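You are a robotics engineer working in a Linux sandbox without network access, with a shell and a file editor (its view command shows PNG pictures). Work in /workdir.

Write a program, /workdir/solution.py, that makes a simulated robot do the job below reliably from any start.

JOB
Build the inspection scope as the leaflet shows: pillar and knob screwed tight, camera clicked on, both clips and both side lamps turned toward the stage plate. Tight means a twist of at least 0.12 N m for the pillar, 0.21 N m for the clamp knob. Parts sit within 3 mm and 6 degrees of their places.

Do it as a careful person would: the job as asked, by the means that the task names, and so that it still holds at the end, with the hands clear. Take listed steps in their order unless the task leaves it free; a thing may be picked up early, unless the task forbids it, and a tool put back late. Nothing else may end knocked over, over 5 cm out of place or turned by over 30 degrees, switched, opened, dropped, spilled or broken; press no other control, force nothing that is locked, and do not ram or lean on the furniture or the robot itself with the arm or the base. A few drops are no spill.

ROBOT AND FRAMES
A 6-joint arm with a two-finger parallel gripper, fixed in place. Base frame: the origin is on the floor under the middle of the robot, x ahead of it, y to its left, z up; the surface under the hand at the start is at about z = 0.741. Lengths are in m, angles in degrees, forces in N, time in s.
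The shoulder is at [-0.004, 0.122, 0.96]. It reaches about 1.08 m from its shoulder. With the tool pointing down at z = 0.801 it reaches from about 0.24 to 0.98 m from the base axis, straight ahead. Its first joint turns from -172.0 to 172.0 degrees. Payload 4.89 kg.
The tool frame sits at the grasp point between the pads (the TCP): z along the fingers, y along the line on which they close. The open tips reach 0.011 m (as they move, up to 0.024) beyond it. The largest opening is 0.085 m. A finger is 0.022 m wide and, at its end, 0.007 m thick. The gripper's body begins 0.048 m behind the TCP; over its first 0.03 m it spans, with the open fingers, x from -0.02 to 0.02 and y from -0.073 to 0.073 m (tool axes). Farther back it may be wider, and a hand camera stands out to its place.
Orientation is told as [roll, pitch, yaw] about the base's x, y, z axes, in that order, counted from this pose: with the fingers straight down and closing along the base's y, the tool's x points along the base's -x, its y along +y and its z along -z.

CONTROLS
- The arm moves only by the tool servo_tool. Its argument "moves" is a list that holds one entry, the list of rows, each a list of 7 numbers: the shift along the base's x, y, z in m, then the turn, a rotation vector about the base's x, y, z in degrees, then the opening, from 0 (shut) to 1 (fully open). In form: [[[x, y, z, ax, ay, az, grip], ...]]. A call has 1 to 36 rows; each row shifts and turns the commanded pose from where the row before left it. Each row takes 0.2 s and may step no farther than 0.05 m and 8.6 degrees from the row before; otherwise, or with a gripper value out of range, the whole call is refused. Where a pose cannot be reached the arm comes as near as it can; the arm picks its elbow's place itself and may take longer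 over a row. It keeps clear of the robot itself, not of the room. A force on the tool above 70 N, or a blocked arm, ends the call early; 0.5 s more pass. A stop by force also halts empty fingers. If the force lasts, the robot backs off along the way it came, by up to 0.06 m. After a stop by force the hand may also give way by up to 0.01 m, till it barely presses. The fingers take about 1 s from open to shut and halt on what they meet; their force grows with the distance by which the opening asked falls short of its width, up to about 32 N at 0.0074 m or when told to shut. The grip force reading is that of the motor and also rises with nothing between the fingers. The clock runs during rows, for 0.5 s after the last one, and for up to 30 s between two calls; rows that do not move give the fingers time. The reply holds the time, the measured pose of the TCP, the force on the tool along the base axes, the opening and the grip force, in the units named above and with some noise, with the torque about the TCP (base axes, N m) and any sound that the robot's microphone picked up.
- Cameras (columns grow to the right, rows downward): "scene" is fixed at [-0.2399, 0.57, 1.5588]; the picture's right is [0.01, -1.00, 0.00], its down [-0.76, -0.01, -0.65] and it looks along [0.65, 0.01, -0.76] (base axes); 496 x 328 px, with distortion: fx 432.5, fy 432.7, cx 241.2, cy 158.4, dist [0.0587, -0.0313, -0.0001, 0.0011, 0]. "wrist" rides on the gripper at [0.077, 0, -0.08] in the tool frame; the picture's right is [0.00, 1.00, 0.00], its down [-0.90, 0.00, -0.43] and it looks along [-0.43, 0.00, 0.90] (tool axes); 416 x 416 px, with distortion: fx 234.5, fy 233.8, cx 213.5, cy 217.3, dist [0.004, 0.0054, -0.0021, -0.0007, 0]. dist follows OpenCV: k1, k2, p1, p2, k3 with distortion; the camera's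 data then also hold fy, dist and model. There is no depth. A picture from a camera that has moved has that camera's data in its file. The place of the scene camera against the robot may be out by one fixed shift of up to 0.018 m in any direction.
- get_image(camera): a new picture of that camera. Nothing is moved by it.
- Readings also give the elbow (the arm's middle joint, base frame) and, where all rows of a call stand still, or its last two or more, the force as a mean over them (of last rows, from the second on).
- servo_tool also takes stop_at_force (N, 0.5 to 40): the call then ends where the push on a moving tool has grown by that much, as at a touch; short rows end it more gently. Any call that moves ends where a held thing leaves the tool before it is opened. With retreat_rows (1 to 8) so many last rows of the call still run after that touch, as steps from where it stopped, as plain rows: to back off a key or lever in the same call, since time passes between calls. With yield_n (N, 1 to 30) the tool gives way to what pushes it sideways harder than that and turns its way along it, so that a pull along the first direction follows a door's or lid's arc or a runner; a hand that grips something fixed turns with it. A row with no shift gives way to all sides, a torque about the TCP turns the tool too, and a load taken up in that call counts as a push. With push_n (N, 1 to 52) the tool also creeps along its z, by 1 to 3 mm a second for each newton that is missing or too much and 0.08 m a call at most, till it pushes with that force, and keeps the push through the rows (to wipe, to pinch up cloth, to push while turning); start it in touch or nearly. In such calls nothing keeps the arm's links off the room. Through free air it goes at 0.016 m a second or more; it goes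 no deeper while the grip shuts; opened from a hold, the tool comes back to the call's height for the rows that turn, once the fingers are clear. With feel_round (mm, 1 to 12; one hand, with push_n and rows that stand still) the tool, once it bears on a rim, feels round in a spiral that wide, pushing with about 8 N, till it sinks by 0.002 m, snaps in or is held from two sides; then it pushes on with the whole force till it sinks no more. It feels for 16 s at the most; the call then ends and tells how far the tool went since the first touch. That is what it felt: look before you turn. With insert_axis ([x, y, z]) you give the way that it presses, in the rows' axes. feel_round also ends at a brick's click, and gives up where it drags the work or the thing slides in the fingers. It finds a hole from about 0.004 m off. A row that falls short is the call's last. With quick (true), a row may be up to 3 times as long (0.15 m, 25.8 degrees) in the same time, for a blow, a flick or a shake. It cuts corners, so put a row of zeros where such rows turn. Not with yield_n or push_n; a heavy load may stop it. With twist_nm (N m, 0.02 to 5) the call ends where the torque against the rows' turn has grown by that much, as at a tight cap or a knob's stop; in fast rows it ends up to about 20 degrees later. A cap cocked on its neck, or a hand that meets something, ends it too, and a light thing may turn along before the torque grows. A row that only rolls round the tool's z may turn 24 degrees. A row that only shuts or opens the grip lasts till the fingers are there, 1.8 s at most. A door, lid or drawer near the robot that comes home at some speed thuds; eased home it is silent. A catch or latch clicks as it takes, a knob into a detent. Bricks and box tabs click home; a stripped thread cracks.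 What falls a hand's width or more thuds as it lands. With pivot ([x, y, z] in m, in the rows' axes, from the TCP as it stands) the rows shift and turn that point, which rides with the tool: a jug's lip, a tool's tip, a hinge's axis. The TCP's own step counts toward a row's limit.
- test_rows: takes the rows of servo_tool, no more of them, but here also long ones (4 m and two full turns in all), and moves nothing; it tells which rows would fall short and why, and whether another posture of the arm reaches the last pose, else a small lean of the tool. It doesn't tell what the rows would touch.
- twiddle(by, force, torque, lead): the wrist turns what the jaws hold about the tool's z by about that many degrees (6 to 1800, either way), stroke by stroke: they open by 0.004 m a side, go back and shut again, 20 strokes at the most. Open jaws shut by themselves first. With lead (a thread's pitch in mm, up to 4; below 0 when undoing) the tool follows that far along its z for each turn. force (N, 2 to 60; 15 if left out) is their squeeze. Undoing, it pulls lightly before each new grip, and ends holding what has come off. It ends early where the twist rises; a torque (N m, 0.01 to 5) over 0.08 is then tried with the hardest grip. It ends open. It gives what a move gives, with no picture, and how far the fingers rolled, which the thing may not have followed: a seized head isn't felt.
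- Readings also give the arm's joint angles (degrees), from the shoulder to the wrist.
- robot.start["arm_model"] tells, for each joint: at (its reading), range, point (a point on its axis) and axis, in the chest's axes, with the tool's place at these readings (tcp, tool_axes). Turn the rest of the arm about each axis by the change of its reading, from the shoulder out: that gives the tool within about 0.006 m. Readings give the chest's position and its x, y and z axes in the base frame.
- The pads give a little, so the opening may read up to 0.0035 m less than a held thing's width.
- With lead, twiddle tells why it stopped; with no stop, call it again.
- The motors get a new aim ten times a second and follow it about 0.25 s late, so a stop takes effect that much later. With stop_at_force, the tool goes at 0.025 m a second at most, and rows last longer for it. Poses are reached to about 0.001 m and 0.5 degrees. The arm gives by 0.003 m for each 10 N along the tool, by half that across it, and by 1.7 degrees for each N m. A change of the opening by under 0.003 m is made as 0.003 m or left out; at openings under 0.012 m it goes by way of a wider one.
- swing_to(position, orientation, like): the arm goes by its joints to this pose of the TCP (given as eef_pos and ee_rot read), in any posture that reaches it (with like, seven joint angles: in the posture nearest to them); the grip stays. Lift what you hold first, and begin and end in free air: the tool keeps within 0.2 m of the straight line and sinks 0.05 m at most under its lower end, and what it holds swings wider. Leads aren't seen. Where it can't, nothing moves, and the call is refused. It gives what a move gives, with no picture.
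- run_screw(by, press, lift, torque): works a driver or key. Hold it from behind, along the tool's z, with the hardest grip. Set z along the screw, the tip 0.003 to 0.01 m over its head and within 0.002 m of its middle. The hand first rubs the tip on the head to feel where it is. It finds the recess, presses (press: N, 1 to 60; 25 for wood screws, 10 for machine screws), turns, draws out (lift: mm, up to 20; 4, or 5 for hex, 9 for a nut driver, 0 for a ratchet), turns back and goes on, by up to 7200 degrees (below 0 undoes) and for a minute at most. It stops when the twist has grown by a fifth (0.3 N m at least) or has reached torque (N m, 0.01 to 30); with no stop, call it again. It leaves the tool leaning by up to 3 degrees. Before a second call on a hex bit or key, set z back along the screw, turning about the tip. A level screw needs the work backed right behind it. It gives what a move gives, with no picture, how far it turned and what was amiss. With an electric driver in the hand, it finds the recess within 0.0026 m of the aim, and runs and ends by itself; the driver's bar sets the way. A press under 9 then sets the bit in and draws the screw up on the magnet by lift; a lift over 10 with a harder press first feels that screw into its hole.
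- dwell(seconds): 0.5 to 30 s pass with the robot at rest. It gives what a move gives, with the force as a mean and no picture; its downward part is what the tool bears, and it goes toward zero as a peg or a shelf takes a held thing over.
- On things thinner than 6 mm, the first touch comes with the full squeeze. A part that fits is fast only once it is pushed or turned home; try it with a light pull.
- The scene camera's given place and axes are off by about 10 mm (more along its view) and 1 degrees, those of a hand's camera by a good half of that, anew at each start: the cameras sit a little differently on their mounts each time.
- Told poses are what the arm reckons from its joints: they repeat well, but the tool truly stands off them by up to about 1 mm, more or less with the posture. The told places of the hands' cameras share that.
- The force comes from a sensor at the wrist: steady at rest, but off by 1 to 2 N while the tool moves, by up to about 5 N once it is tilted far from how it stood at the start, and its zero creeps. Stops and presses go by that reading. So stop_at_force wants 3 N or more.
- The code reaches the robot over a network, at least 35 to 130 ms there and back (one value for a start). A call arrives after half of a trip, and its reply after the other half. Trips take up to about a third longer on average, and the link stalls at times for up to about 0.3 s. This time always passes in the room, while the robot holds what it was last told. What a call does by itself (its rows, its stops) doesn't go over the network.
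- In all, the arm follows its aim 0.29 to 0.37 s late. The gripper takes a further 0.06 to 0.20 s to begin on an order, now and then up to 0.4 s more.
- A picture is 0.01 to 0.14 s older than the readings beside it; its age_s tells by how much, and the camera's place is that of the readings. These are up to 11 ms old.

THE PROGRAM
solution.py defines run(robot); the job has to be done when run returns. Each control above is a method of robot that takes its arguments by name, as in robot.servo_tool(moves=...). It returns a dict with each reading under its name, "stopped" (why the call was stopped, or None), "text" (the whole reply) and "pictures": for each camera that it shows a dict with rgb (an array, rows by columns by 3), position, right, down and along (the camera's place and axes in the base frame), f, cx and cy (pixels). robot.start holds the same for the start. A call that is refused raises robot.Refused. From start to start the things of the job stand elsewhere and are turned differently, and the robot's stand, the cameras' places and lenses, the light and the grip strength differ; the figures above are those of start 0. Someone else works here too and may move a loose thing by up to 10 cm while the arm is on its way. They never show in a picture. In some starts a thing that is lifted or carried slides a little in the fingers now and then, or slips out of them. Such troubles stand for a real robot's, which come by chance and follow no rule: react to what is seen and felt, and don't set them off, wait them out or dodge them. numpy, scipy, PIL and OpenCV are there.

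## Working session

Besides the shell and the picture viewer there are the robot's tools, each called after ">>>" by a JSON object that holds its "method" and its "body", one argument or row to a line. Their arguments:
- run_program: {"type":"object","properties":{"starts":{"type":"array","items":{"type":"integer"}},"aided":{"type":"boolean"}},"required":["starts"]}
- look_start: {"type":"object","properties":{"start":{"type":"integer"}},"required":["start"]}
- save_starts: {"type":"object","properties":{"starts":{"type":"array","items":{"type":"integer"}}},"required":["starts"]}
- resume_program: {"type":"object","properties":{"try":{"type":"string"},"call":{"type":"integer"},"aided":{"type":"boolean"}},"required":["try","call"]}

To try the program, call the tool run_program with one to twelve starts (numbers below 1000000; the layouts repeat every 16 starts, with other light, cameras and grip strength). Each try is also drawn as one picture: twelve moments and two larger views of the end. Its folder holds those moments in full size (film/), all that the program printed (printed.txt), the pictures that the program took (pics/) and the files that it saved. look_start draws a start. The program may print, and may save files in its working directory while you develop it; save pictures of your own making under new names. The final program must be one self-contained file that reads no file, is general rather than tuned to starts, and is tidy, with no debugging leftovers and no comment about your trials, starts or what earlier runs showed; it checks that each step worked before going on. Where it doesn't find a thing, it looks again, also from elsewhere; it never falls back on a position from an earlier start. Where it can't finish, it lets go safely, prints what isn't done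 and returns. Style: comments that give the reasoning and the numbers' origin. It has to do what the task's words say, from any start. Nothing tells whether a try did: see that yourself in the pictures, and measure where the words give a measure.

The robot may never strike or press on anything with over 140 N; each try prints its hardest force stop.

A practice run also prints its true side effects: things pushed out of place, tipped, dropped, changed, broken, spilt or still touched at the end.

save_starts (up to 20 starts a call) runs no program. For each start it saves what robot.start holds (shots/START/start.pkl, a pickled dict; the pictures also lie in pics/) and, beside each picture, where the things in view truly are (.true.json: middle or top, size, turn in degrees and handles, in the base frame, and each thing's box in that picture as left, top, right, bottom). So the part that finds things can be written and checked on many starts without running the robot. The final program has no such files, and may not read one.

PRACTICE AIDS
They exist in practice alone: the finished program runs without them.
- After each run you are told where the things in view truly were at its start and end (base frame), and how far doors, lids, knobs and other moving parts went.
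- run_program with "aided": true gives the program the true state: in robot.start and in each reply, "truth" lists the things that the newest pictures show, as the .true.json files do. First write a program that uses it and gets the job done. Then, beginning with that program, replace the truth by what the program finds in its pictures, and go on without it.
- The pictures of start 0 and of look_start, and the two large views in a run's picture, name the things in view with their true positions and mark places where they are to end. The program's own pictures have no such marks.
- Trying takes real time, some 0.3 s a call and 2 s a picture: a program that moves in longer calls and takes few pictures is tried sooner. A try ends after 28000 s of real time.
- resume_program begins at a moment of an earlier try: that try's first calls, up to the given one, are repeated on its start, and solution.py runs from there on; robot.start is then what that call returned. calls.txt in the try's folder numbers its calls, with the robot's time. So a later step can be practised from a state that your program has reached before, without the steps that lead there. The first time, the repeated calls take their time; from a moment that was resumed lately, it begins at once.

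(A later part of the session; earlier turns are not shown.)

View /workdir/runs/034_start75/film.png

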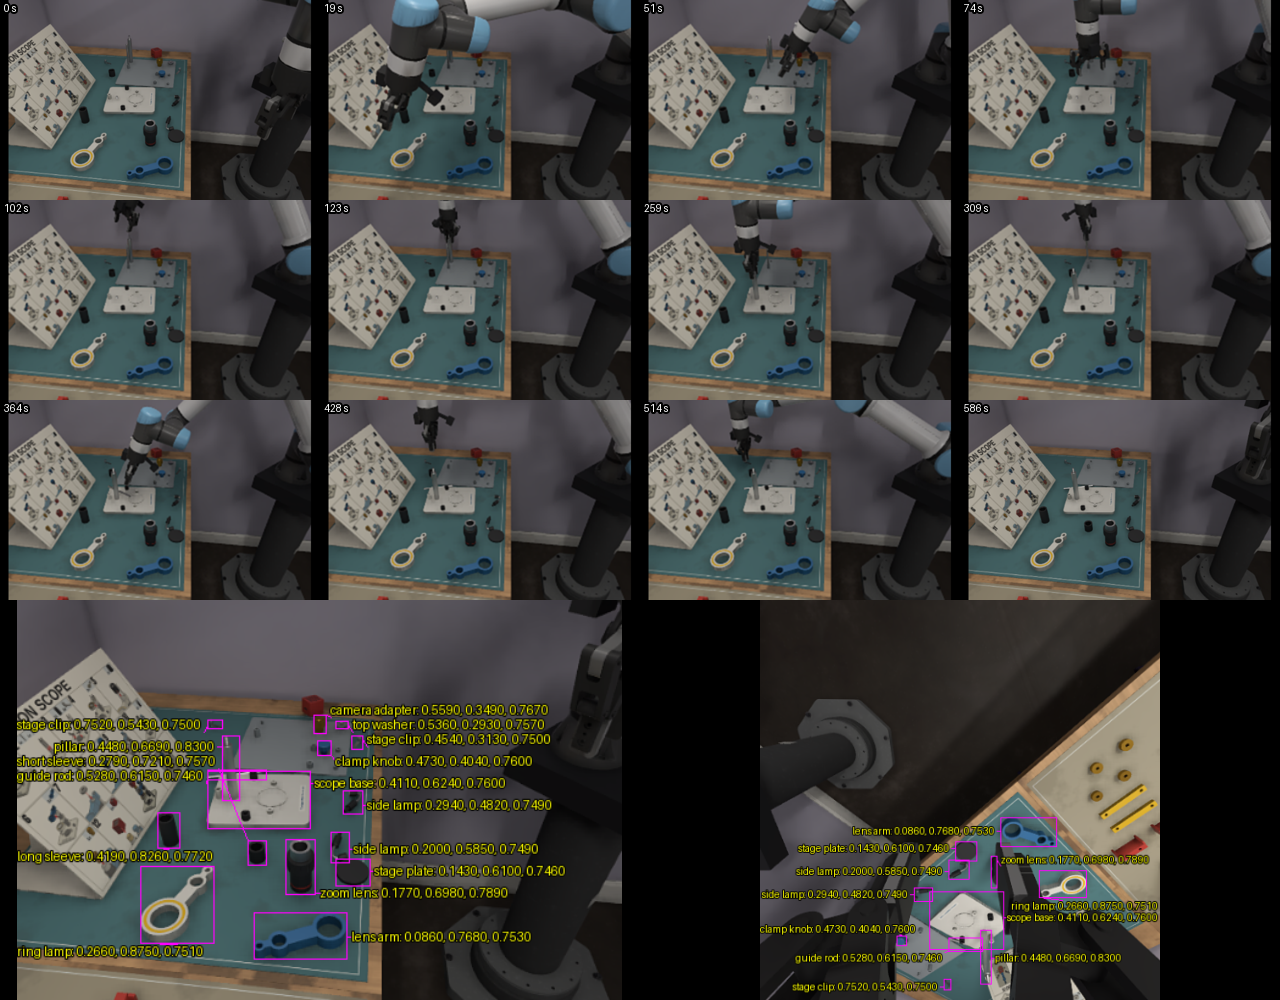

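View /workdir/runs/034_start70/film.png

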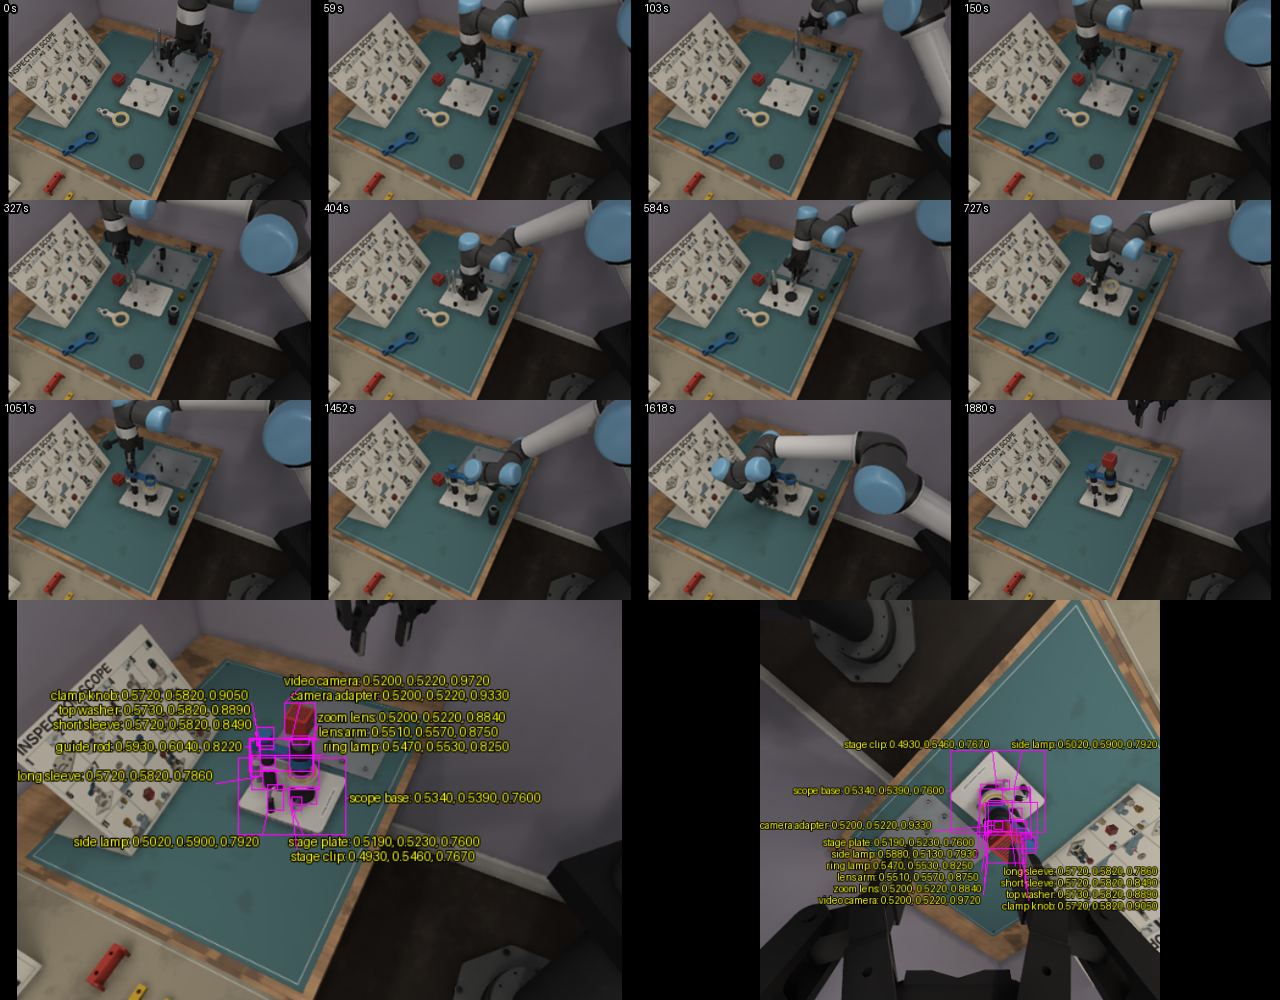

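```bash
cd /workdir; wc -l src/*.py; cat src/10* src/2*
```

```text
   108 src/10_geometry.py
   136 src/20_shapes.py
    69 src/30_models.py
   224 src/40_fit.py
   279 src/45_find.py
   158 src/50_arm.py
    64 src/55_terrain.py
   240 src/60_motion.py
    54 src/62_calibrate.py
   332 src/65_bench.py
   235 src/70_grasp.py
    39 src/75_steps.py
   218 src/80_hand.py
   499 src/85_job.py
  2655 total
"""Builds the inspection scope in the leaflet's order.

Each part is a small solid model whose edges are fitted to the wrist camera's pictures. For each
step the part is looked at anew, taken so that the arm can also place it (or first set down the
other way up), lined up with its seat in one picture, felt in, screwed or pressed home, and then
looked at again. Whatever goes wrong on the way leads back to looking for the part.

Lengths are in m, angles in degrees and forces in N, unless a name or a comment says otherwise.
"""
import copy
import functools
import itertools

import cv2
import numpy as np
from scipy import ndimage
from scipy.spatial import ConvexHull, cKDTree
from scipy.spatial.transform import Rotation

MM = 0.001
X, Y, Z = np.eye(3)


# ---------------------------------------------------------------- poses (4 x 4 matrices)

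def unit(v):
    v = np.asarray(v, float)
    return v / np.maximum(np.linalg.norm(v, axis=-1, keepdims=True), 1e-12)


def pose(p=(0, 0, 0), R=None):
    T = np.eye(4)
    T[:3, 3] = p
    if R is not None:
        T[:3, :3] = R
    return T


def shift(x=0.0, y=0.0, z=0.0):
    return pose((x, y, z))


def turn(axis, degrees):
    return pose(R=Rotation.from_rotvec(unit(axis) * np.radians(degrees)).as_matrix())


def moved(T, by):
    """T shifted along the base's axes."""
    return pose(T[:3, 3] + by, T[:3, :3])


def inv(T):
    return pose(-T[:3, :3].T @ T[:3, 3], T[:3, :3].T)


def apply(T, points):
    return np.asarray(points, float) @ T[:3, :3].T + T[:3, 3]


def spread_out(poses, points):
    """The points at each of several poses."""
    return points @ poses[:, :3, :3].transpose(0, 2, 1) + poses[:, None, :3, 3]


def poses_of(positions, rotations):
    T = np.tile(np.eye(4), (len(positions), 1, 1))
    T[:, :3, 3], T[:, :3, :3] = positions, rotations
    return T


def turn_between(A, B):
    """The angle in degrees between the orientations of poses."""
    return np.degrees(np.arccos(np.clip(((A[..., :3, :3] * B[..., :3, :3]).sum((-1, -2)) - 1) / 2, -1, 1)))


def twisted(T, step):
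    """T after a small step (shift, rotation vector) in its own axes."""
    return pose(apply(T, step[:3]), (Rotation.from_matrix(T[:3, :3]) * Rotation.from_rotvec(step[3:])).as_matrix())


def step_between(A, B):
    """The step that takes A to B, the reverse of twisted."""
    D = inv(A) @ B
    return np.r_[D[:3, 3], Rotation.from_matrix(D[:3, :3]).as_rotvec()]


def angle_between(a, b):
    return float(np.degrees(np.arctan2(np.linalg.norm(np.cross(a, b)), np.dot(a, b))))


def tilt_of(T):
    return angle_between(T[:3, 2], Z)


def yaw_of(T):
    return float(np.degrees(np.arctan2(T[1, 0], T[0, 0])))


def wrap(degrees):
    return (degrees + 180.0) % 360.0 - 180.0


def aligned(T, axis, about=(0, 0, 0)):
    """T with its z laid along axis by the shortest turn about one of its own points."""
    w = np.cross(T[:3, 2], axis)
    w = w if np.linalg.norm(w) > 1e-9 else T[:3, 0]
    R = turn(w, angle_between(T[:3, 2], axis))[:3, :3] @ T[:3, :3]
    return pose(apply(T, about) - R @ np.asarray(about, float), R)


# ---------------------------------------------------------------- shapes
# A solid is a grid of points, rows along its profile and columns round it, given in mm.

def lathe(profile, at=(0, 0, 0), lean=0.0):
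    """A turned solid. The profile (radius, height) runs outward at the foot, then up, then inward."""
    profile = np.array(profile, float)
    n = 48 if profile[:, 0].max() > 17 else 32 if profile[:, 0].max() > 6 else 20
    a = np.arange(n) * 2 * np.pi / n
    r = profile[:, :1] * (1 + 0.25 * (np.pi / n) ** 2)      # centres the polygon on the true circle
    grid = np.stack([r * np.cos(a), r * np.sin(a), profile[:, 1:] + 0 * a], -1)
    return apply(pose(at) @ turn(Y, lean), grid)


def tube(bore, outer, z0, z1, at=(0, 0, 0), chamfer=0.0):
    top = [(bore + chamfer, z1), (bore, z1 - chamfer)] if chamfer else [(bore, z1)]
    return lathe([(bore, z0), (outer, z0), (outer, z1)] + top + [(bore, z0)], at)


def block(xs, ys, zs, corner=0.0):
    """A box whose upright edges may be rounded."""
    outline = []
    for k, (i, j) in enumerate(((1, 1), (0, 1), (0, 0), (1, 0))):
        middle = np.array([xs[i], ys[j]]) - corner * (np.array([i, j]) * 2 - 1)
        for a in np.radians(90 * k + (np.linspace(0, 90, 6) if corner else np.zeros(1))):
            outline.append(middle + corner * np.array([np.cos(a), np.sin(a)]))
    outline = np.array(outline)
    centre = outline * 0 + outline.mean(0)
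    rows = ((centre, zs[0]), (outline, zs[0]), (outline, zs[1]), (centre, zs[1]))
    return np.array([np.c_[xy, np.full(len(xy), z)] for xy, z in rows], float)


def hose(path, radius):
    """A round rod along a path of (x, z) points."""
    path = np.array([(x, 0, z) for x, z in path], float)
    across = np.cross(Y, unit(np.gradient(path, axis=0)))
    a = np.arange(16)[None, :, None] * np.pi / 8
    return path[:, None] + radius * (across[:, None] * np.cos(a) + Y * np.sin(a))


def within(points, grid, margin):
    """Which points lie inside the outline of an upright solid, seen from above."""
    hull = cv2.convexHull(grid.reshape(-1, 3)[:, :2].astype(np.float32))
    return np.array([cv2.pointPolygonTest(hull, (float(x), float(y)), True) > -margin for x, y, _ in points])


class Shape:
    """A part's model: triangles (to tell what hides what), points on its edges (to fit it to
    pictures) and points on its skin (for colours and clearances). solids: (colour, grid) pairs;
    fused: the solids are one flat casting, so their edges end where they run into each other."""

    def __init__(self, solids, fused=False, pitch=1.5):
        edges, triangles, skins = [], [], []
        for k, (colour, grid) in enumerate(solids):
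            a, b, c, d = grid[:-1], np.roll(grid, -1, 1)[:-1], np.roll(grid, -1, 1)[1:], grid[1:]
            normal = unit(np.cross(c - a, d - b))
            tri = np.r_[np.stack([a, b, c], 2).reshape(-1, 3, 3), np.stack([a, c, d], 2).reshape(-1, 3, 3)]
            cross = np.cross(tri[:, 1] - tri[:, 0], tri[:, 2] - tri[:, 0])
            area = np.linalg.norm(cross, axis=1) / 2
            triangles.append(tri[area > 1e-6])
            skins.append(self._skin(tri, cross, area, 1.7 * pitch, k))
            first = 0 if np.allclose(grid[0], grid[-1]) else 1
            start = np.r_[a[first:].reshape(-1, 3), a.reshape(-1, 3)]
            end = np.r_[b[first:].reshape(-1, 3), d.reshape(-1, 3)]
            n1 = np.r_[normal[first:].reshape(-1, 3), normal.reshape(-1, 3)]
            n2 = np.r_[np.roll(normal, 1, 0)[first:].reshape(-1, 3), np.roll(normal, 1, 1).reshape(-1, 3)]
            length = np.linalg.norm(end - start, axis=1)
            real = (length > 1e-6) & ((n1 * n2).sum(1) < 0.9999)
            count = np.ceil(length / pitch).astype(int) * real
            i = np.repeat(np.arange(len(count)), count)
            along = (np.arange(len(i)) - np.repeat(np.cumsum(count) - count, count) + 0.5) / count[i]
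            points = start[i] + (end - start)[i] * along[:, None]
            keep = np.ones(len(i), bool)
            for other in (g for j, (_, g) in enumerate(solids) if fused and j != k):
                keep &= ~within(points, other, 0.05)
            edges.append(np.c_[points * MM, unit(end - start)[i], n1[i], n2[i], length[i] / count[i] * MM,
                               np.full(len(i), k)][keep])
        e, s = np.concatenate(edges), np.concatenate(skins)
        self.points, self.tangents, self.n1, self.n2 = e[:, 0:3], e[:, 3:6], e[:, 6:9], e[:, 9:12]
        self.lengths, self.solid = e[:, 12], e[:, 13].astype(int)
        self.sharp = (self.n1 * self.n2).sum(1) < np.cos(np.radians(35))
        self.lottery = (np.arange(len(e)) * 0.6180339887) % 1.0      # thins edge points out evenly
        self.triangles = np.concatenate(triangles) * MM
        self.triangle_solid = np.repeat(np.arange(len(solids)), [len(t) for t in triangles])
        self.skin, self.skin_normals, self.skin_solid = s[:, :3] * MM, s[:, 3:6], s[:, 6].astype(int)
        self.colours = np.array([colour for colour, _ in solids])
        self.corners = np.unique(self.triangles.reshape(-1, 3).round(5), axis=0)
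        self.middle = (self.corners.min(0) + self.corners.max(0)) / 2
        self.sparse = np.r_[self.skin[::1 + len(self.skin) // 350], self.corners[::1 + len(self.corners) // 150]]
        self.radius = np.linalg.norm(self.corners - self.middle, axis=1).max()

    @staticmethod
    def _skin(tri, cross, area, pitch, solid):
        n = max(8, int(area.sum() / pitch ** 2))
        k = np.arange(n) + 0.5
        i = np.searchsorted(np.cumsum(area), k / n * area.sum())
        u, v = np.sqrt((k * 0.7548776662) % 1.0)[:, None], ((k * 0.5698402910) % 1.0)[:, None]
        points = tri[i, 0] * (1 - u) + tri[i, 1] * u * (1 - v) + tri[i, 2] * u * v
        return np.c_[points, unit(cross[i]), np.full(n, solid)]

    def mass_centre(self):
        volumes = np.linalg.det(self.triangles)
        return volumes @ self.triangles.sum(1) / 4 / volumes.sum()

    def resting(self, down):
        """The pose in which it comes to rest on the level z = 0 when put down with this side."""
        faces, down = ConvexHull(self.corners).equations, unit(down)
        depth = -(faces[:, :3] @ self.mass_centre + faces[:, 3])
        for _ in range(8):                                   # it tips onto the face under its centre of mass
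            down = faces[np.argmax(faces[:, :3] @ down / depth), :3]
        return self.touching(down)

    def touching(self, down):
        """The pose in which it just touches the level z = 0 with this side."""
        T = inv(aligned(np.eye(4), -unit(down)))
        return moved(T, -np.r_[apply(T, self.middle)[:2], apply(T, self.corners)[:, 2].min()])

    def hides(self, eye, points):
        """Which points the shape hides from the eye (all in its own frame)."""
        rays = points - eye
        reach = np.linalg.norm(rays, axis=1)
        near = np.linalg.norm(np.cross(rays / reach[:, None], self.middle - eye), axis=1) < self.radius
        hidden = np.zeros(len(points), bool)
        if near.any():
            a, b, c = (self.triangles[:, k] - eye for k in range(3))
            bc = np.cross(b, c)
            det = (a * bc).sum(1)
            f = det < -1e-13                                 # the triangles that face the eye
            a, b, c, det = a[f], b[f], c[f], det[f, None]
            r = rays[near].astype(np.float32)
            u, v, w = (r @ (m / det).T.astype(np.float32) for m in (bc[f], np.cross(c, a), np.cross(a, b)))
            ahead = (1 + 0.6 * MM / reach[near, None]).astype(np.float32)
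            hidden[near] = ((np.minimum(np.minimum(u, v), w) >= 0) & (u + v + w > ahead)).any(1)
        return hidden
```

```bash
cd /workdir; cat src/30* src/70* src/75*
```

```text
# ---------------------------------------------------------------- the parts
# All measures in mm, fitted to close pictures of the parts. A part's z is its axis, from its foot.
# The base's frame lies on its top, with the label toward -y.

STAGE_AT, PILLAR_AT, ROD_AT = (0, -22, 0), (0, 58, 0), (0, 88, 0)
CLIPS_AT, LAMPS_AT = ((48, -22, 0), (-48, -22, 0)), ((68, 24, 0), (-68, 24, 0))


def arm_shape(colour, height, bore, outer):
    """The ring lamp and the lens arm: a ring 80 mm ahead of the pillar's eye, the rod's eye 30 mm behind."""
    return Shape([(colour, tube(bore, outer, 0, height, (0, -80, 0), 1)),
                  (colour, tube(10.4, 16, 0, height, chamfer=1)),
                  (colour, tube(4.4, 9, 0, height, (0, 30, 0), 1)),
                  (colour, block((-10.8, 10.8), (-77 + bore, -11.7), (0, height))),
                  (colour, block((-6, 6), (13, 24), (0, height)))], fused=True)


def lamp_shape():
    t = np.linspace(0, 1, 9)[:, None]
    knots = np.array([(0, 40), (0, 57.5), (0.8, 67.5), (13.3, 67.4)])
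    neck = (1 - t) ** 3 * knots[0] + 3 * t * (1 - t) * ((1 - t) * knots[1] + t * knots[2]) + t ** 3 * knots[3]
    return Shape([("black", lathe([(0, 0), (3.9, 0), (3.9, 13), (7.4, 13), (7.4, 37), (3, 40), (0, 40)])),
                  ("wire", hose(neck, 2.3)),
                  ("black", lathe([(0, 0), (3.5, 0), (6.9, 3.5), (6.9, 17.7), (0, 17.7)], (13.3, 0, 67.4), 126.5))])


SHAPES = {
    "base": Shape([("white", block((-84.6, 84.6), (-101.6, 101.6), (-14, 0), 13.7)),
                   ("white", tube(30.2, 33, 0, 3.2, STAGE_AT)),
                   ("wire", lathe([(0, 0), (4, 0), (4, 11), (3, 12), (0, 12)], PILLAR_AT)),
                   ("white", tube(4.3, 8, 0, 22, ROD_AT))]
                  + [("white", tube(3, 7, 0, 8, at)) for at in CLIPS_AT]
                  + [("black", tube(4.8, 9, 0, 14, at)) for at in LAMPS_AT]),
    "pillar": Shape([("steel", lathe([(0, 0), (10, 0), (10, 127), (9, 128), (3, 128), (3, 147.3),
                                      (2.3, 148), (0, 148)]))]),
    "rod": Shape([("wire", lathe([(0, 0), (4, 0), (4, 131.2), (3.2, 132), (0, 132)]))]),
    "plate": Shape([("black", lathe([(0, 0), (28.9, 0), (28.9, 8), (0, 8)]))]),
    "long sleeve": Shape([("black", tube(10.4, 15, 0, 60, chamfer=1))]),
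    "short sleeve": Shape([("black", tube(10.4, 15, 0, 30, chamfer=1))]),
    "clip": Shape([("steel", lathe([(0, 0), (2.3, 0), (2.3, 7.3), (5.5, 7.3), (5.5, 19.5), (4.8, 21.8), (0, 21.8)])),
                   ("wire", block((0, 32.1), (-4.5, 4.5), (7.4, 8.3)))]),
    "ring lamp": arm_shape("lit", 18, 22, 36),
    "lens arm": arm_shape("blue", 22, 19.4, 26),
    "washer": Shape([("steel", tube(3.8, 15, 0, 6, chamfer=1))]),
    "knob": Shape([("blue", lathe([(0, 0), (9, 0), (9, 13.5), (16, 13.5), (16, 25.4), (14.4, 27), (0, 27)]))]),
    "lamp": lamp_shape(),
    "lens": Shape([("black", lathe([(0, 0), (19, 0), (19, 48), (23, 48), (23, 72.8), (21.8, 74), (0, 74)])),
                   ("wire", tube(11.6, 17, 74, 94, chamfer=1))]),
    "adapter": Shape([("brass", lathe([(0, 0), (11, 0), (11, 16), (16, 16), (16, 36), (12, 36), (12, 40), (0, 40)]))]),
    "camera": Shape([("red", block((-23, 23), (-23, 23), (6, 46), 4)), ("black", tube(13, 17, 0, 6))]),
}

# The workplace, in the frame of the mat's top: x to the right, y to the back.
MAT_SIZE, MAT_THICKNESS, MAT_LEVEL = np.array([0.774, 0.636]), 3 * MM, 0.742
MAT = Shape([("teal", block((-387, 387), (-318, 318), (-3, 0)))], pitch=8)
TRAY = Shape([("tray", block((-121.8, 121.8), (-134.9, 134.9), (-5, 0), 6)), ("tray", tube(4.3, 7.4, 0, 22.4, (24, 100.4, 0)))]
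             + [("tray", tube(2.7, 6, 0, 9, (x, -109, 0))) for x in (-98, -24)]
             + [("tray", tube(4.2, 7.4, 0, 14, (x, -49, 0))) for x in (-98, -24)]
             + [("tray", lathe([(0, 0), (4, 0), (4, top), (0, top)], at)) for top, at in ((12, (87.7, 100.4, 0)), (7, (88, -109, 0)))])
TRAY_SIZE = (0.2436, 0.2698)
SLABS = {"tray": Shape([("tray", block((-121.8, 121.8), (-134.9, 134.9), (-5, 0)))], pitch=50),
         "base": Shape([("white", block((-84.6, 84.6), (-101.6, 101.6), (-14, 0)))], pitch=50)}
ON_TRAY = {"pillar": (87.7, 100.4, 0), "rod": (24, 100.4, 0), "washer": (88, -109, 7)}      # the kit's own places
LEAFLET = Shape([("white", apply(turn(X, -26), block((-210.5, 210.5), (0, 2), (0, 297))))], pitch=6)
LEAFLET_ROOM = Shape([("white", block((-214, 214), (y, 200), (0, min(2.05 * (y + 5), 270)))) for y in range(0, 130, 5)], pitch=40)
SURROUNDINGS = Shape([("wall", block((492, 700), (-700, 700), (0, 1500))),
                      ("other kit", block((-700, -470), (-700, 700), (0, 40)))], pitch=200)


# ---------------------------------------------------------------- choosing a grasp

class Hold:
    """A line in a part, along the z of a frame, on which the pads may close; measures in mm.
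    flats: the only turns of the hand about it that meet flat sides squarely."""

    def __init__(self, low, high, width, frame=np.eye(4), flats=None, price=0.0):
        self.low, self.high, self.width, self.frame, self.flats, self.price = low, high, width, frame, flats, price


HOLDS = {
    "pillar": [Hold(45, 126, 20)], "rod": [Hold(50, 131, 8)], "plate": [Hold(0, 8, 57.8)], "washer": [Hold(0, 6, 30)],
    "long sleeve": [Hold(0, 60, 30)], "short sleeve": [Hold(0, 30, 30)], "knob": [Hold(13.5, 25.4, 32)],
    "lens": [Hold(48, 72.8, 46), Hold(74, 94, 34, price=0.5), Hold(0, 48, 38, price=1)],
    "camera": [Hold(6, 46, 46, flats=(0, 90, 180, 270))],
    "ring lamp": [Hold(0, 18, 21.6, shift(y=-0.03), (90, 270)), Hold(0, 18, 72, shift(y=-0.08), price=3)],
    "lens arm": [Hold(0, 22, 21.6, shift(y=-0.035), (90, 270)), Hold(0, 22, 52, shift(y=-0.08), price=3)],
    # The second holds of these serve to fetch a part that lies crosswise at the end of the reach.
    "clip": [Hold(8.5, 19.5, 11), Hold(16, 32, 0.9, shift(z=0.00785) @ turn(Y, 90), (90, 270), 6)],
    "lamp": [Hold(13, 37, 14.8), Hold(3.5, 17.7, 13.8, shift(0.0133, 0, 0.0674) @ turn(Y, 126.5), price=6)],
    "adapter": [Hold(16, 36, 32), Hold(-8, 8, 40, shift(z=0.02) @ turn(Y, 90), (90, 270), 4)],
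}
HALF_OVER = {"clip": (1, 0, -0.6)}      # let go with this side down, it tips onto its pin; the others rest on their sides
GAP = 10 * MM                     # the fingers open this much wider than the part

# Clearances to the side and below (mm) with the price of making do with them: for the fingers, and the rest.
FINGER_ROOM = ((3, 2.0, 0.0), (1, 1.5, 0.5), (1, 0.8, 1.5), (0, 0.6, 3.0))
HAND_ROOM = ((15, 10, 0.0), (7, 5, 0.7), (3, 3, 2.0))


class Grasp:
    """T: the tool's pose in the part's frame. contact: a frame at the middle of the touching line,
    with y along the closing line. back: how far the tool draws back to be clear of the part.
    start, goal: the part's poses where it is taken and where it is set down."""

    def __init__(self, T, contact, width, back, start, goal, cost):
        self.T, self.contact, self.width, self.back = T, contact, width, back
        self.start, self.goal, self.cost = start, goal, cost


def way_out(shape, T, width):
    return max(0.02, tip_reach(width) + 0.008 - apply(inv(T), shape.corners)[:, 2].min())


@functools.lru_cache(maxsize=None)
def placings(hold, lean):
    """Ways to lay the pads on a part with the tool leaning (toward the camera's far side): the tool's
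    poses in the frame of the held line, the heights of contact, and prices, the best first."""
    low, high, width = hold.low, hold.high, hold.width
    R = (turn(Y, lean) @ DOWN)[:3, :3]
    fine = 1.0 if width < 12 else 2.0
    asides = np.arange(-12, 13, fine) if lean else np.zeros(1)
    heights = np.arange(low - 10, high + 8, max(0.5 * fine if lean else 0.5, (high - low) / 25))
    tips = np.array([(u, 0, z) for u in asides for z in heights])
    line = np.linspace(low, high, 200)
    on_pad = (line[None, :, None] * Z - tips[:, None]) @ R
    touch = (np.abs(on_pad[..., 0]) < 10) & (on_pad[..., 2] < -0.5) & (on_pad[..., 2] > -35)
    length = touch.mean(1) * (high - low)
    good = length > min(4.5, 0.3 * (high - low))
    tips, touch, on_pad, length = tips[good], touch[good], on_pad[good], length[good]
    height = (touch * line).sum(1) / touch.sum(1)
    middle = (on_pad * touch[..., None]).sum(1) / touch.sum(1)[:, None]
    # A long touching line near the pad's middle holds best; a deep grasp only hides the part. With
    # less than 6 mm the pads' rounded ends ride up on the chamfer and squeeze the part out.
    price = (3 * np.maximum(1 - length / min(18, high - low), 0) + 2 * np.maximum(6 - length, 0) + np.abs(middle[:, 0]) / 12
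             + np.maximum(2.5 + on_pad[..., 2].min(1, where=touch, initial=0) / 2.5, 0) * 2
             + np.maximum(-middle[:, 2] - 11, 0) / 15)
    order = np.argsort(price)
    return poses_of(tips[order] * MM - R[:, 2] * tip_reach(width * MM), R), height[order] * MM, price[order]


def misses_part(shape, T, width):
    """Whether the hand touches the part with its pads only, both when shut and on its way in."""
    points = apply(inv(T), shape.sparse)
    points[:, 1] = np.abs(points[:, 1])
    swept = np.concatenate([points[::2] + Z * d for d in (0.004, 0.01, 0.018, 0.03, 0.045)])
    return all(box.distance(cloud).min() > (0.6 if k < 2 else 2.5) * MM
               for cloud, opening in ((points, width + 2 * MM), (swept, width + GAP))
               for k, box in enumerate(hand_boxes(round(opening * 1e4))))


def crowding(T, terrain, width):
    """The price of the tightness round the hand at each pose, open and shut; infinite where it doesn't fit."""
    total = np.zeros(len(T))
    for kind, rooms in enumerate((FINGER_ROOM, HAND_ROOM)):
        points = np.concatenate([hand_points(round(w / MM))[kind][::1 + kind] for w in (width, width + GAP)])
        price, left = np.full(len(T), np.inf), np.isfinite(total)
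        for margin, height, cost in reversed(rooms):
            left[left] = terrain.clears(T[left], points[::9], margin, height)
            left[left] = terrain.clears(T[left], points, margin, height)
            price[left] = cost
        total += price
    return total


def can_leave(kinematics, terrain, T, width, back):
    """Whether the open hand can come and go along its own axis."""
    path = np.array([T @ shift(z=-d) for d in np.linspace(0, back, 7)[1:]])
    fingers, rest = hand_points(round((width + GAP) / MM))
    return (terrain.clears(path, fingers, 1, 0.5).all() and terrain.clears(path, rest, 3, 3).all()
            and np.isfinite(kinematics.strain(path, terrain)).all())


def awkwardness(kinematics, terrain, T, rise):
    """The price of tool poses for the arm, there and so much higher, and of their lean and slant."""
    flat = T.reshape(-1, 4, 4)
    higher = flat.copy()
    higher[:, 2, 3] += rise
    lean, slant = np.degrees(np.arccos(np.clip(-flat[:, 2, 2], -1, 1))), np.degrees(np.arcsin(np.abs(flat[:, 2, 1]).clip(0, 1)))
    price = np.where((lean < 66) & (slant < 17), lean / 30 + np.maximum(lean - 48, 0) / 8 + slant / 8, np.inf)
    for poses in (flat, higher):
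        some = np.isfinite(price)
        price[some] += kinematics.strain(poses[some], terrain) / 2 if some.any() else 0
    return price.reshape(T.shape[:-2])


def choose_grasp(kinematics, terrain, name, starts, goals, rise, straight=False, via=()):
    """The best grasp that serves both to take a part at one of the starts and to set it down at one
    of the goals, all (pose, price); None if there is none. rise: from how high it has to come down.
    straight: along its axis only. via: poses that it must pass too. The terrain leaves the part out."""
    if not starts or not goals:
        return None
    shape, ways = SHAPES[name], []
    for hold in HOLDS[name]:
        up = (starts[0][0] @ hold.frame)[2, :3]
        level = np.degrees(np.arctan2(up[1], up[0])) if abs(up[2]) < 0.999 else 0      # closes level
        turns = np.arange(0, 360, 15) if abs(up[2]) > 0.5 else np.add.outer((0, 180), (0, -7, 7, -14, 14)).ravel()
        ways += [(hold, a, lean) for a in hold.flats or level + turns for lean in range(-180, 180, 5)]
    frames = np.array([hold.frame @ turn(Z, a) for hold, a, _ in ways])
    rough = frames @ np.array([shift(z=max(hold.high - 12, (hold.low + hold.high) / 2) * MM) @ turn(Y, lean) @ DOWN
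                               @ shift(z=-0.016) for hold, _, lean in ways])
    ends = [np.array([T for T, _ in end]) for end in (starts, goals)]
    usable = np.all([(end[0] @ rough)[:, 2, 2] < -0.35 for end in ends], axis=0)
    ways, frames, rough = [way for way, u in zip(ways, usable) if u], frames[usable], rough[usable]
    if not ways:
        return None
    tools = [end[None] @ rough[:, None] for end in ends]
    prices = [awkwardness(kinematics, terrain, T, height) + np.array([price for _, price in end])
              for T, height, end in zip(tools, (0.03, rise), (starts, goals))]
    sight = tools[1][..., 2, :3] @ unit(LENS[:3, 3] - 0.03 * Z)        # how steeply the camera sees the part
    prices[1] += 1.5 * np.maximum(0.6 - sight, 0)
    if straight:                                                       # screwing is easiest along the axis
        prices[1] += np.where(tools[1][..., 2, 2] < -0.999, 0, 4)
        prices[1] += np.abs(kinematics.solve(tools[1].reshape(-1, 4, 4))[2].reshape(sight.shape)) / 100
    bounds, best = prices[0].min(1) + prices[1].min(1) + [hold.price for hold, _, _ in ways], None
    for k in np.argsort(bounds)[:np.isfinite(bounds).sum()]:
        limit = best.cost - 0.1 if best else np.inf
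        if bounds[k] > limit - 0.2:
            break
        poses, heights, price = placings(ways[k][0], ways[k][2])
        poses, width = frames[k] @ poses, ways[k][0].width * MM
        lever = (apply(frames[k], heights[:, None] * Z) - shape.mass_centre) @ ends[0][0][:2, :3].T
        price = price + bounds[k] + np.maximum(np.linalg.norm(lever, axis=1) - 0.025, 0) / 0.02      # its weight turns it
        chosen = np.zeros((2, len(poses)), int)
        for side, end in enumerate(ends):
            extra, least = prices[side][k] - prices[side][k].min(), np.full(len(poses), np.inf)
            for e in np.argsort(extra)[:min(14, np.isfinite(extra).sum())]:
                open_ = np.nonzero((price + extra[e] < limit) & (extra[e] < least - 0.05))[0]
                total = extra[e] + crowding(end[e] @ poses[open_], terrain, width)
                if np.isfinite(total).any():
                    T = poses[open_[total.argmin()]]
                    if can_leave(kinematics, terrain, end[e] @ T, width, way_out(shape, T, width)):
                        better = total < least[open_]
                        least[open_[better]], chosen[side, open_[better]] = total[better], e
            price = price + least
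        for T in via:
            some = price < limit
            price[some] += crowding(T @ poses[some], terrain, width) / len(via)
        for i in np.argsort(price)[:(price < limit).sum()]:
            start, goal = ends[0][chosen[0, i]], ends[1][chosen[1, i]]
            back = way_out(shape, poses[i], width)
            if misses_part(shape, poses[i], width) and all(can_leave(kinematics, terrain, T @ poses[i], width, back)
                                                           for T in (start, goal)):
                best = Grasp(poses[i], frames[k] @ shift(z=heights[i]), width, back, start, goal, price[i])
                break
    return best


def free_spots(terrain, mat, foot, count=4):
    """Places on the bare mat, far from everything and within easy reach."""
    bare = (np.abs(terrain.maps[0][::5, ::5]) < 0.5 * MM).astype(np.uint8)
    room = cv2.distanceTransform(bare, cv2.DIST_L2, 5) * 5 * MM
    rows, columns = np.indices(bare.shape)
    places = apply(mat, np.dstack([columns * 5 * MM + terrain.LOW[0], rows * 5 * MM + terrain.LOW[1], 0 * rows]))
    merit = np.minimum(room, 0.1) - 0.15 * np.abs(np.linalg.norm((places - foot)[..., :2], axis=2) - 0.65) - (room < 0.02)
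    spots = []
    for _ in range(count):
        spots.append(places.reshape(-1, 3)[merit.argmax()])
        merit[np.linalg.norm(places - spots[-1], axis=2) < 0.07] -= 1
    return spots


def stations(terrain, spots, name, rest, spin=360):
    """Poses, with prices, in which a part can be put down on the way, resting like this. spin: the step
    between the yaws of a round part that stands."""
    shape, found = SHAPES[name], []
    for spot in spots:
        for yaw in range(0, 360, spin if name in ROUND and abs(rest[2, 2]) > 0.999 else 20):
            T = pose(spot) @ turn(Z, yaw) @ rest
            under = apply(T, shape.sparse) * (1, 1, 0) + Z * spot[2]
            if terrain.above(under, 7).min() > -0.5 * MM:
                found.append((T, 0.0 if terrain.above(under, 25).min() > -0.5 * MM else 0.7))
    return found


def plan_move(kinematics, terrain, mat, body, goals, rise, straight):
    """The grasp for a part's next move: to one of the goals, or, where that is impossible or much
    harder, to a free spot from which it goes better. Gives the grasp, or None, and which of the two it is."""
    name, here, final = body.name, [(body.T, 0.0)], tilt_of(body.T) < 135
    spots = free_spots(terrain, mat, kinematics.foot)
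    rests = [body.shape.resting(-body.T[2, :3])]
    if not final:                                           # upside down: it takes two grasps to turn it over
        goals, rise, straight = stations(terrain, spots, name, body.shape.touching(HALF_OVER.get(name, X))), 0.03, False
    elif name not in ("clip", "lamp", "rod") and tilt_of(body.T) > 20:
        rests.append(np.eye(4))
    best = choose_grasp(kinematics, terrain, name, here, goals, rise, straight)
    price = best.cost if best else np.inf
    if price < (4 if straight else 5.5) + 4 * body.stops:
        return best, final
    for rest in rests:
        options = stations(terrain, spots, name, rest)
        for _ in range(4):
            second = choose_grasp(kinematics, terrain, name, options, goals, rise, straight)
            if not second or second.cost + 1.5 > price:
                break
            first = choose_grasp(kinematics, terrain, name, here, [(second.start, 0.0)] + [
                (second.start @ turn(Z, a), 0.0) for a in range(15, 360, 15) if name in ROUND], 0.03)
            if first and max(first.cost, second.cost) + 1.5 < price:
                best, final, price = first, False, max(first.cost, second.cost) + 1.5
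                break
            options = [(T, p) for T, p in options if turn_between(T, second.start) > 25
                       or np.linalg.norm((T - second.start)[:3, 3]) > 0.06]
    return best, final


# ---------------------------------------------------------------- the leaflet's steps

class Step:
    """A part's seat in the base's frame, in mm. rims: how far above its seat it meets each rim that
    it has to pass; mate: the part with the lowest of them. drop: a thin part may be let go this far
    over its seat, since the tips can't follow it down. A screw has the torque that makes it tight
    (N m), its pitch, and the height over its seat at which its thread begins."""

    def __init__(self, name, at, z, rims, mate=None, yaw=0.0, drop=0.0, torque=0.0, pitch=0.0, thread=0.0):
        self.name, self.mate, self.drop = name, mate, drop * MM
        self.torque, self.pitch, self.thread = torque, pitch * MM, thread * MM
        self.seat = pose((np.array(at) + Z * z) * MM) @ turn(Z, yaw)
        self.rims = [rim * MM for rim in rims]


def toward_stage(at):
    return np.degrees(np.arctan2(STAGE_AT[1] - at[1], STAGE_AT[0] - at[0]))


STEPS = [Step("pillar", PILLAR_AT, 0, [12], torque=0.12, pitch=1.25, thread=5.5),
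         Step("rod", ROD_AT, 0, [22]),
         Step("plate", STAGE_AT, 0, [3.2], drop=3.5),
         Step("long sleeve", PILLAR_AT, 0, [128], "pillar"),
         *(Step("clip", at, 0.7, [7.3], yaw=toward_stage(at)) for at in CLIPS_AT),
         Step("ring lamp", PILLAR_AT, 60, [72, 68], "pillar"),
         Step("short sleeve", PILLAR_AT, 78, [50], "pillar"),
         Step("lens arm", PILLAR_AT, 108, [24, 20], "pillar"),
         Step("washer", PILLAR_AT, 130, [18], "pillar", drop=6),
         Step("knob", PILLAR_AT, 136, [12], "pillar", torque=0.21, pitch=1.0, thread=6.5),
         *(Step("lamp", at, 1.5, [12.5], yaw=toward_stage(at)) for at in LAMPS_AT),
         Step("lens", STAGE_AT, 82, [48], "lens arm"),
         Step("adapter", STAGE_AT, 158, [18], "lens"),
         Step("camera", STAGE_AT, 194, [6], "adapter")]

# These can still be turned in their seats, and are if they are off by more than so many degrees:
# well within the 6 allowed, or what moves an arm's ring by 2 mm.
SWIVELS = {"clip": 2.5, "lamp": 2.2, "camera": 3, "ring lamp": 1.5, "lens arm": 1.5}
```

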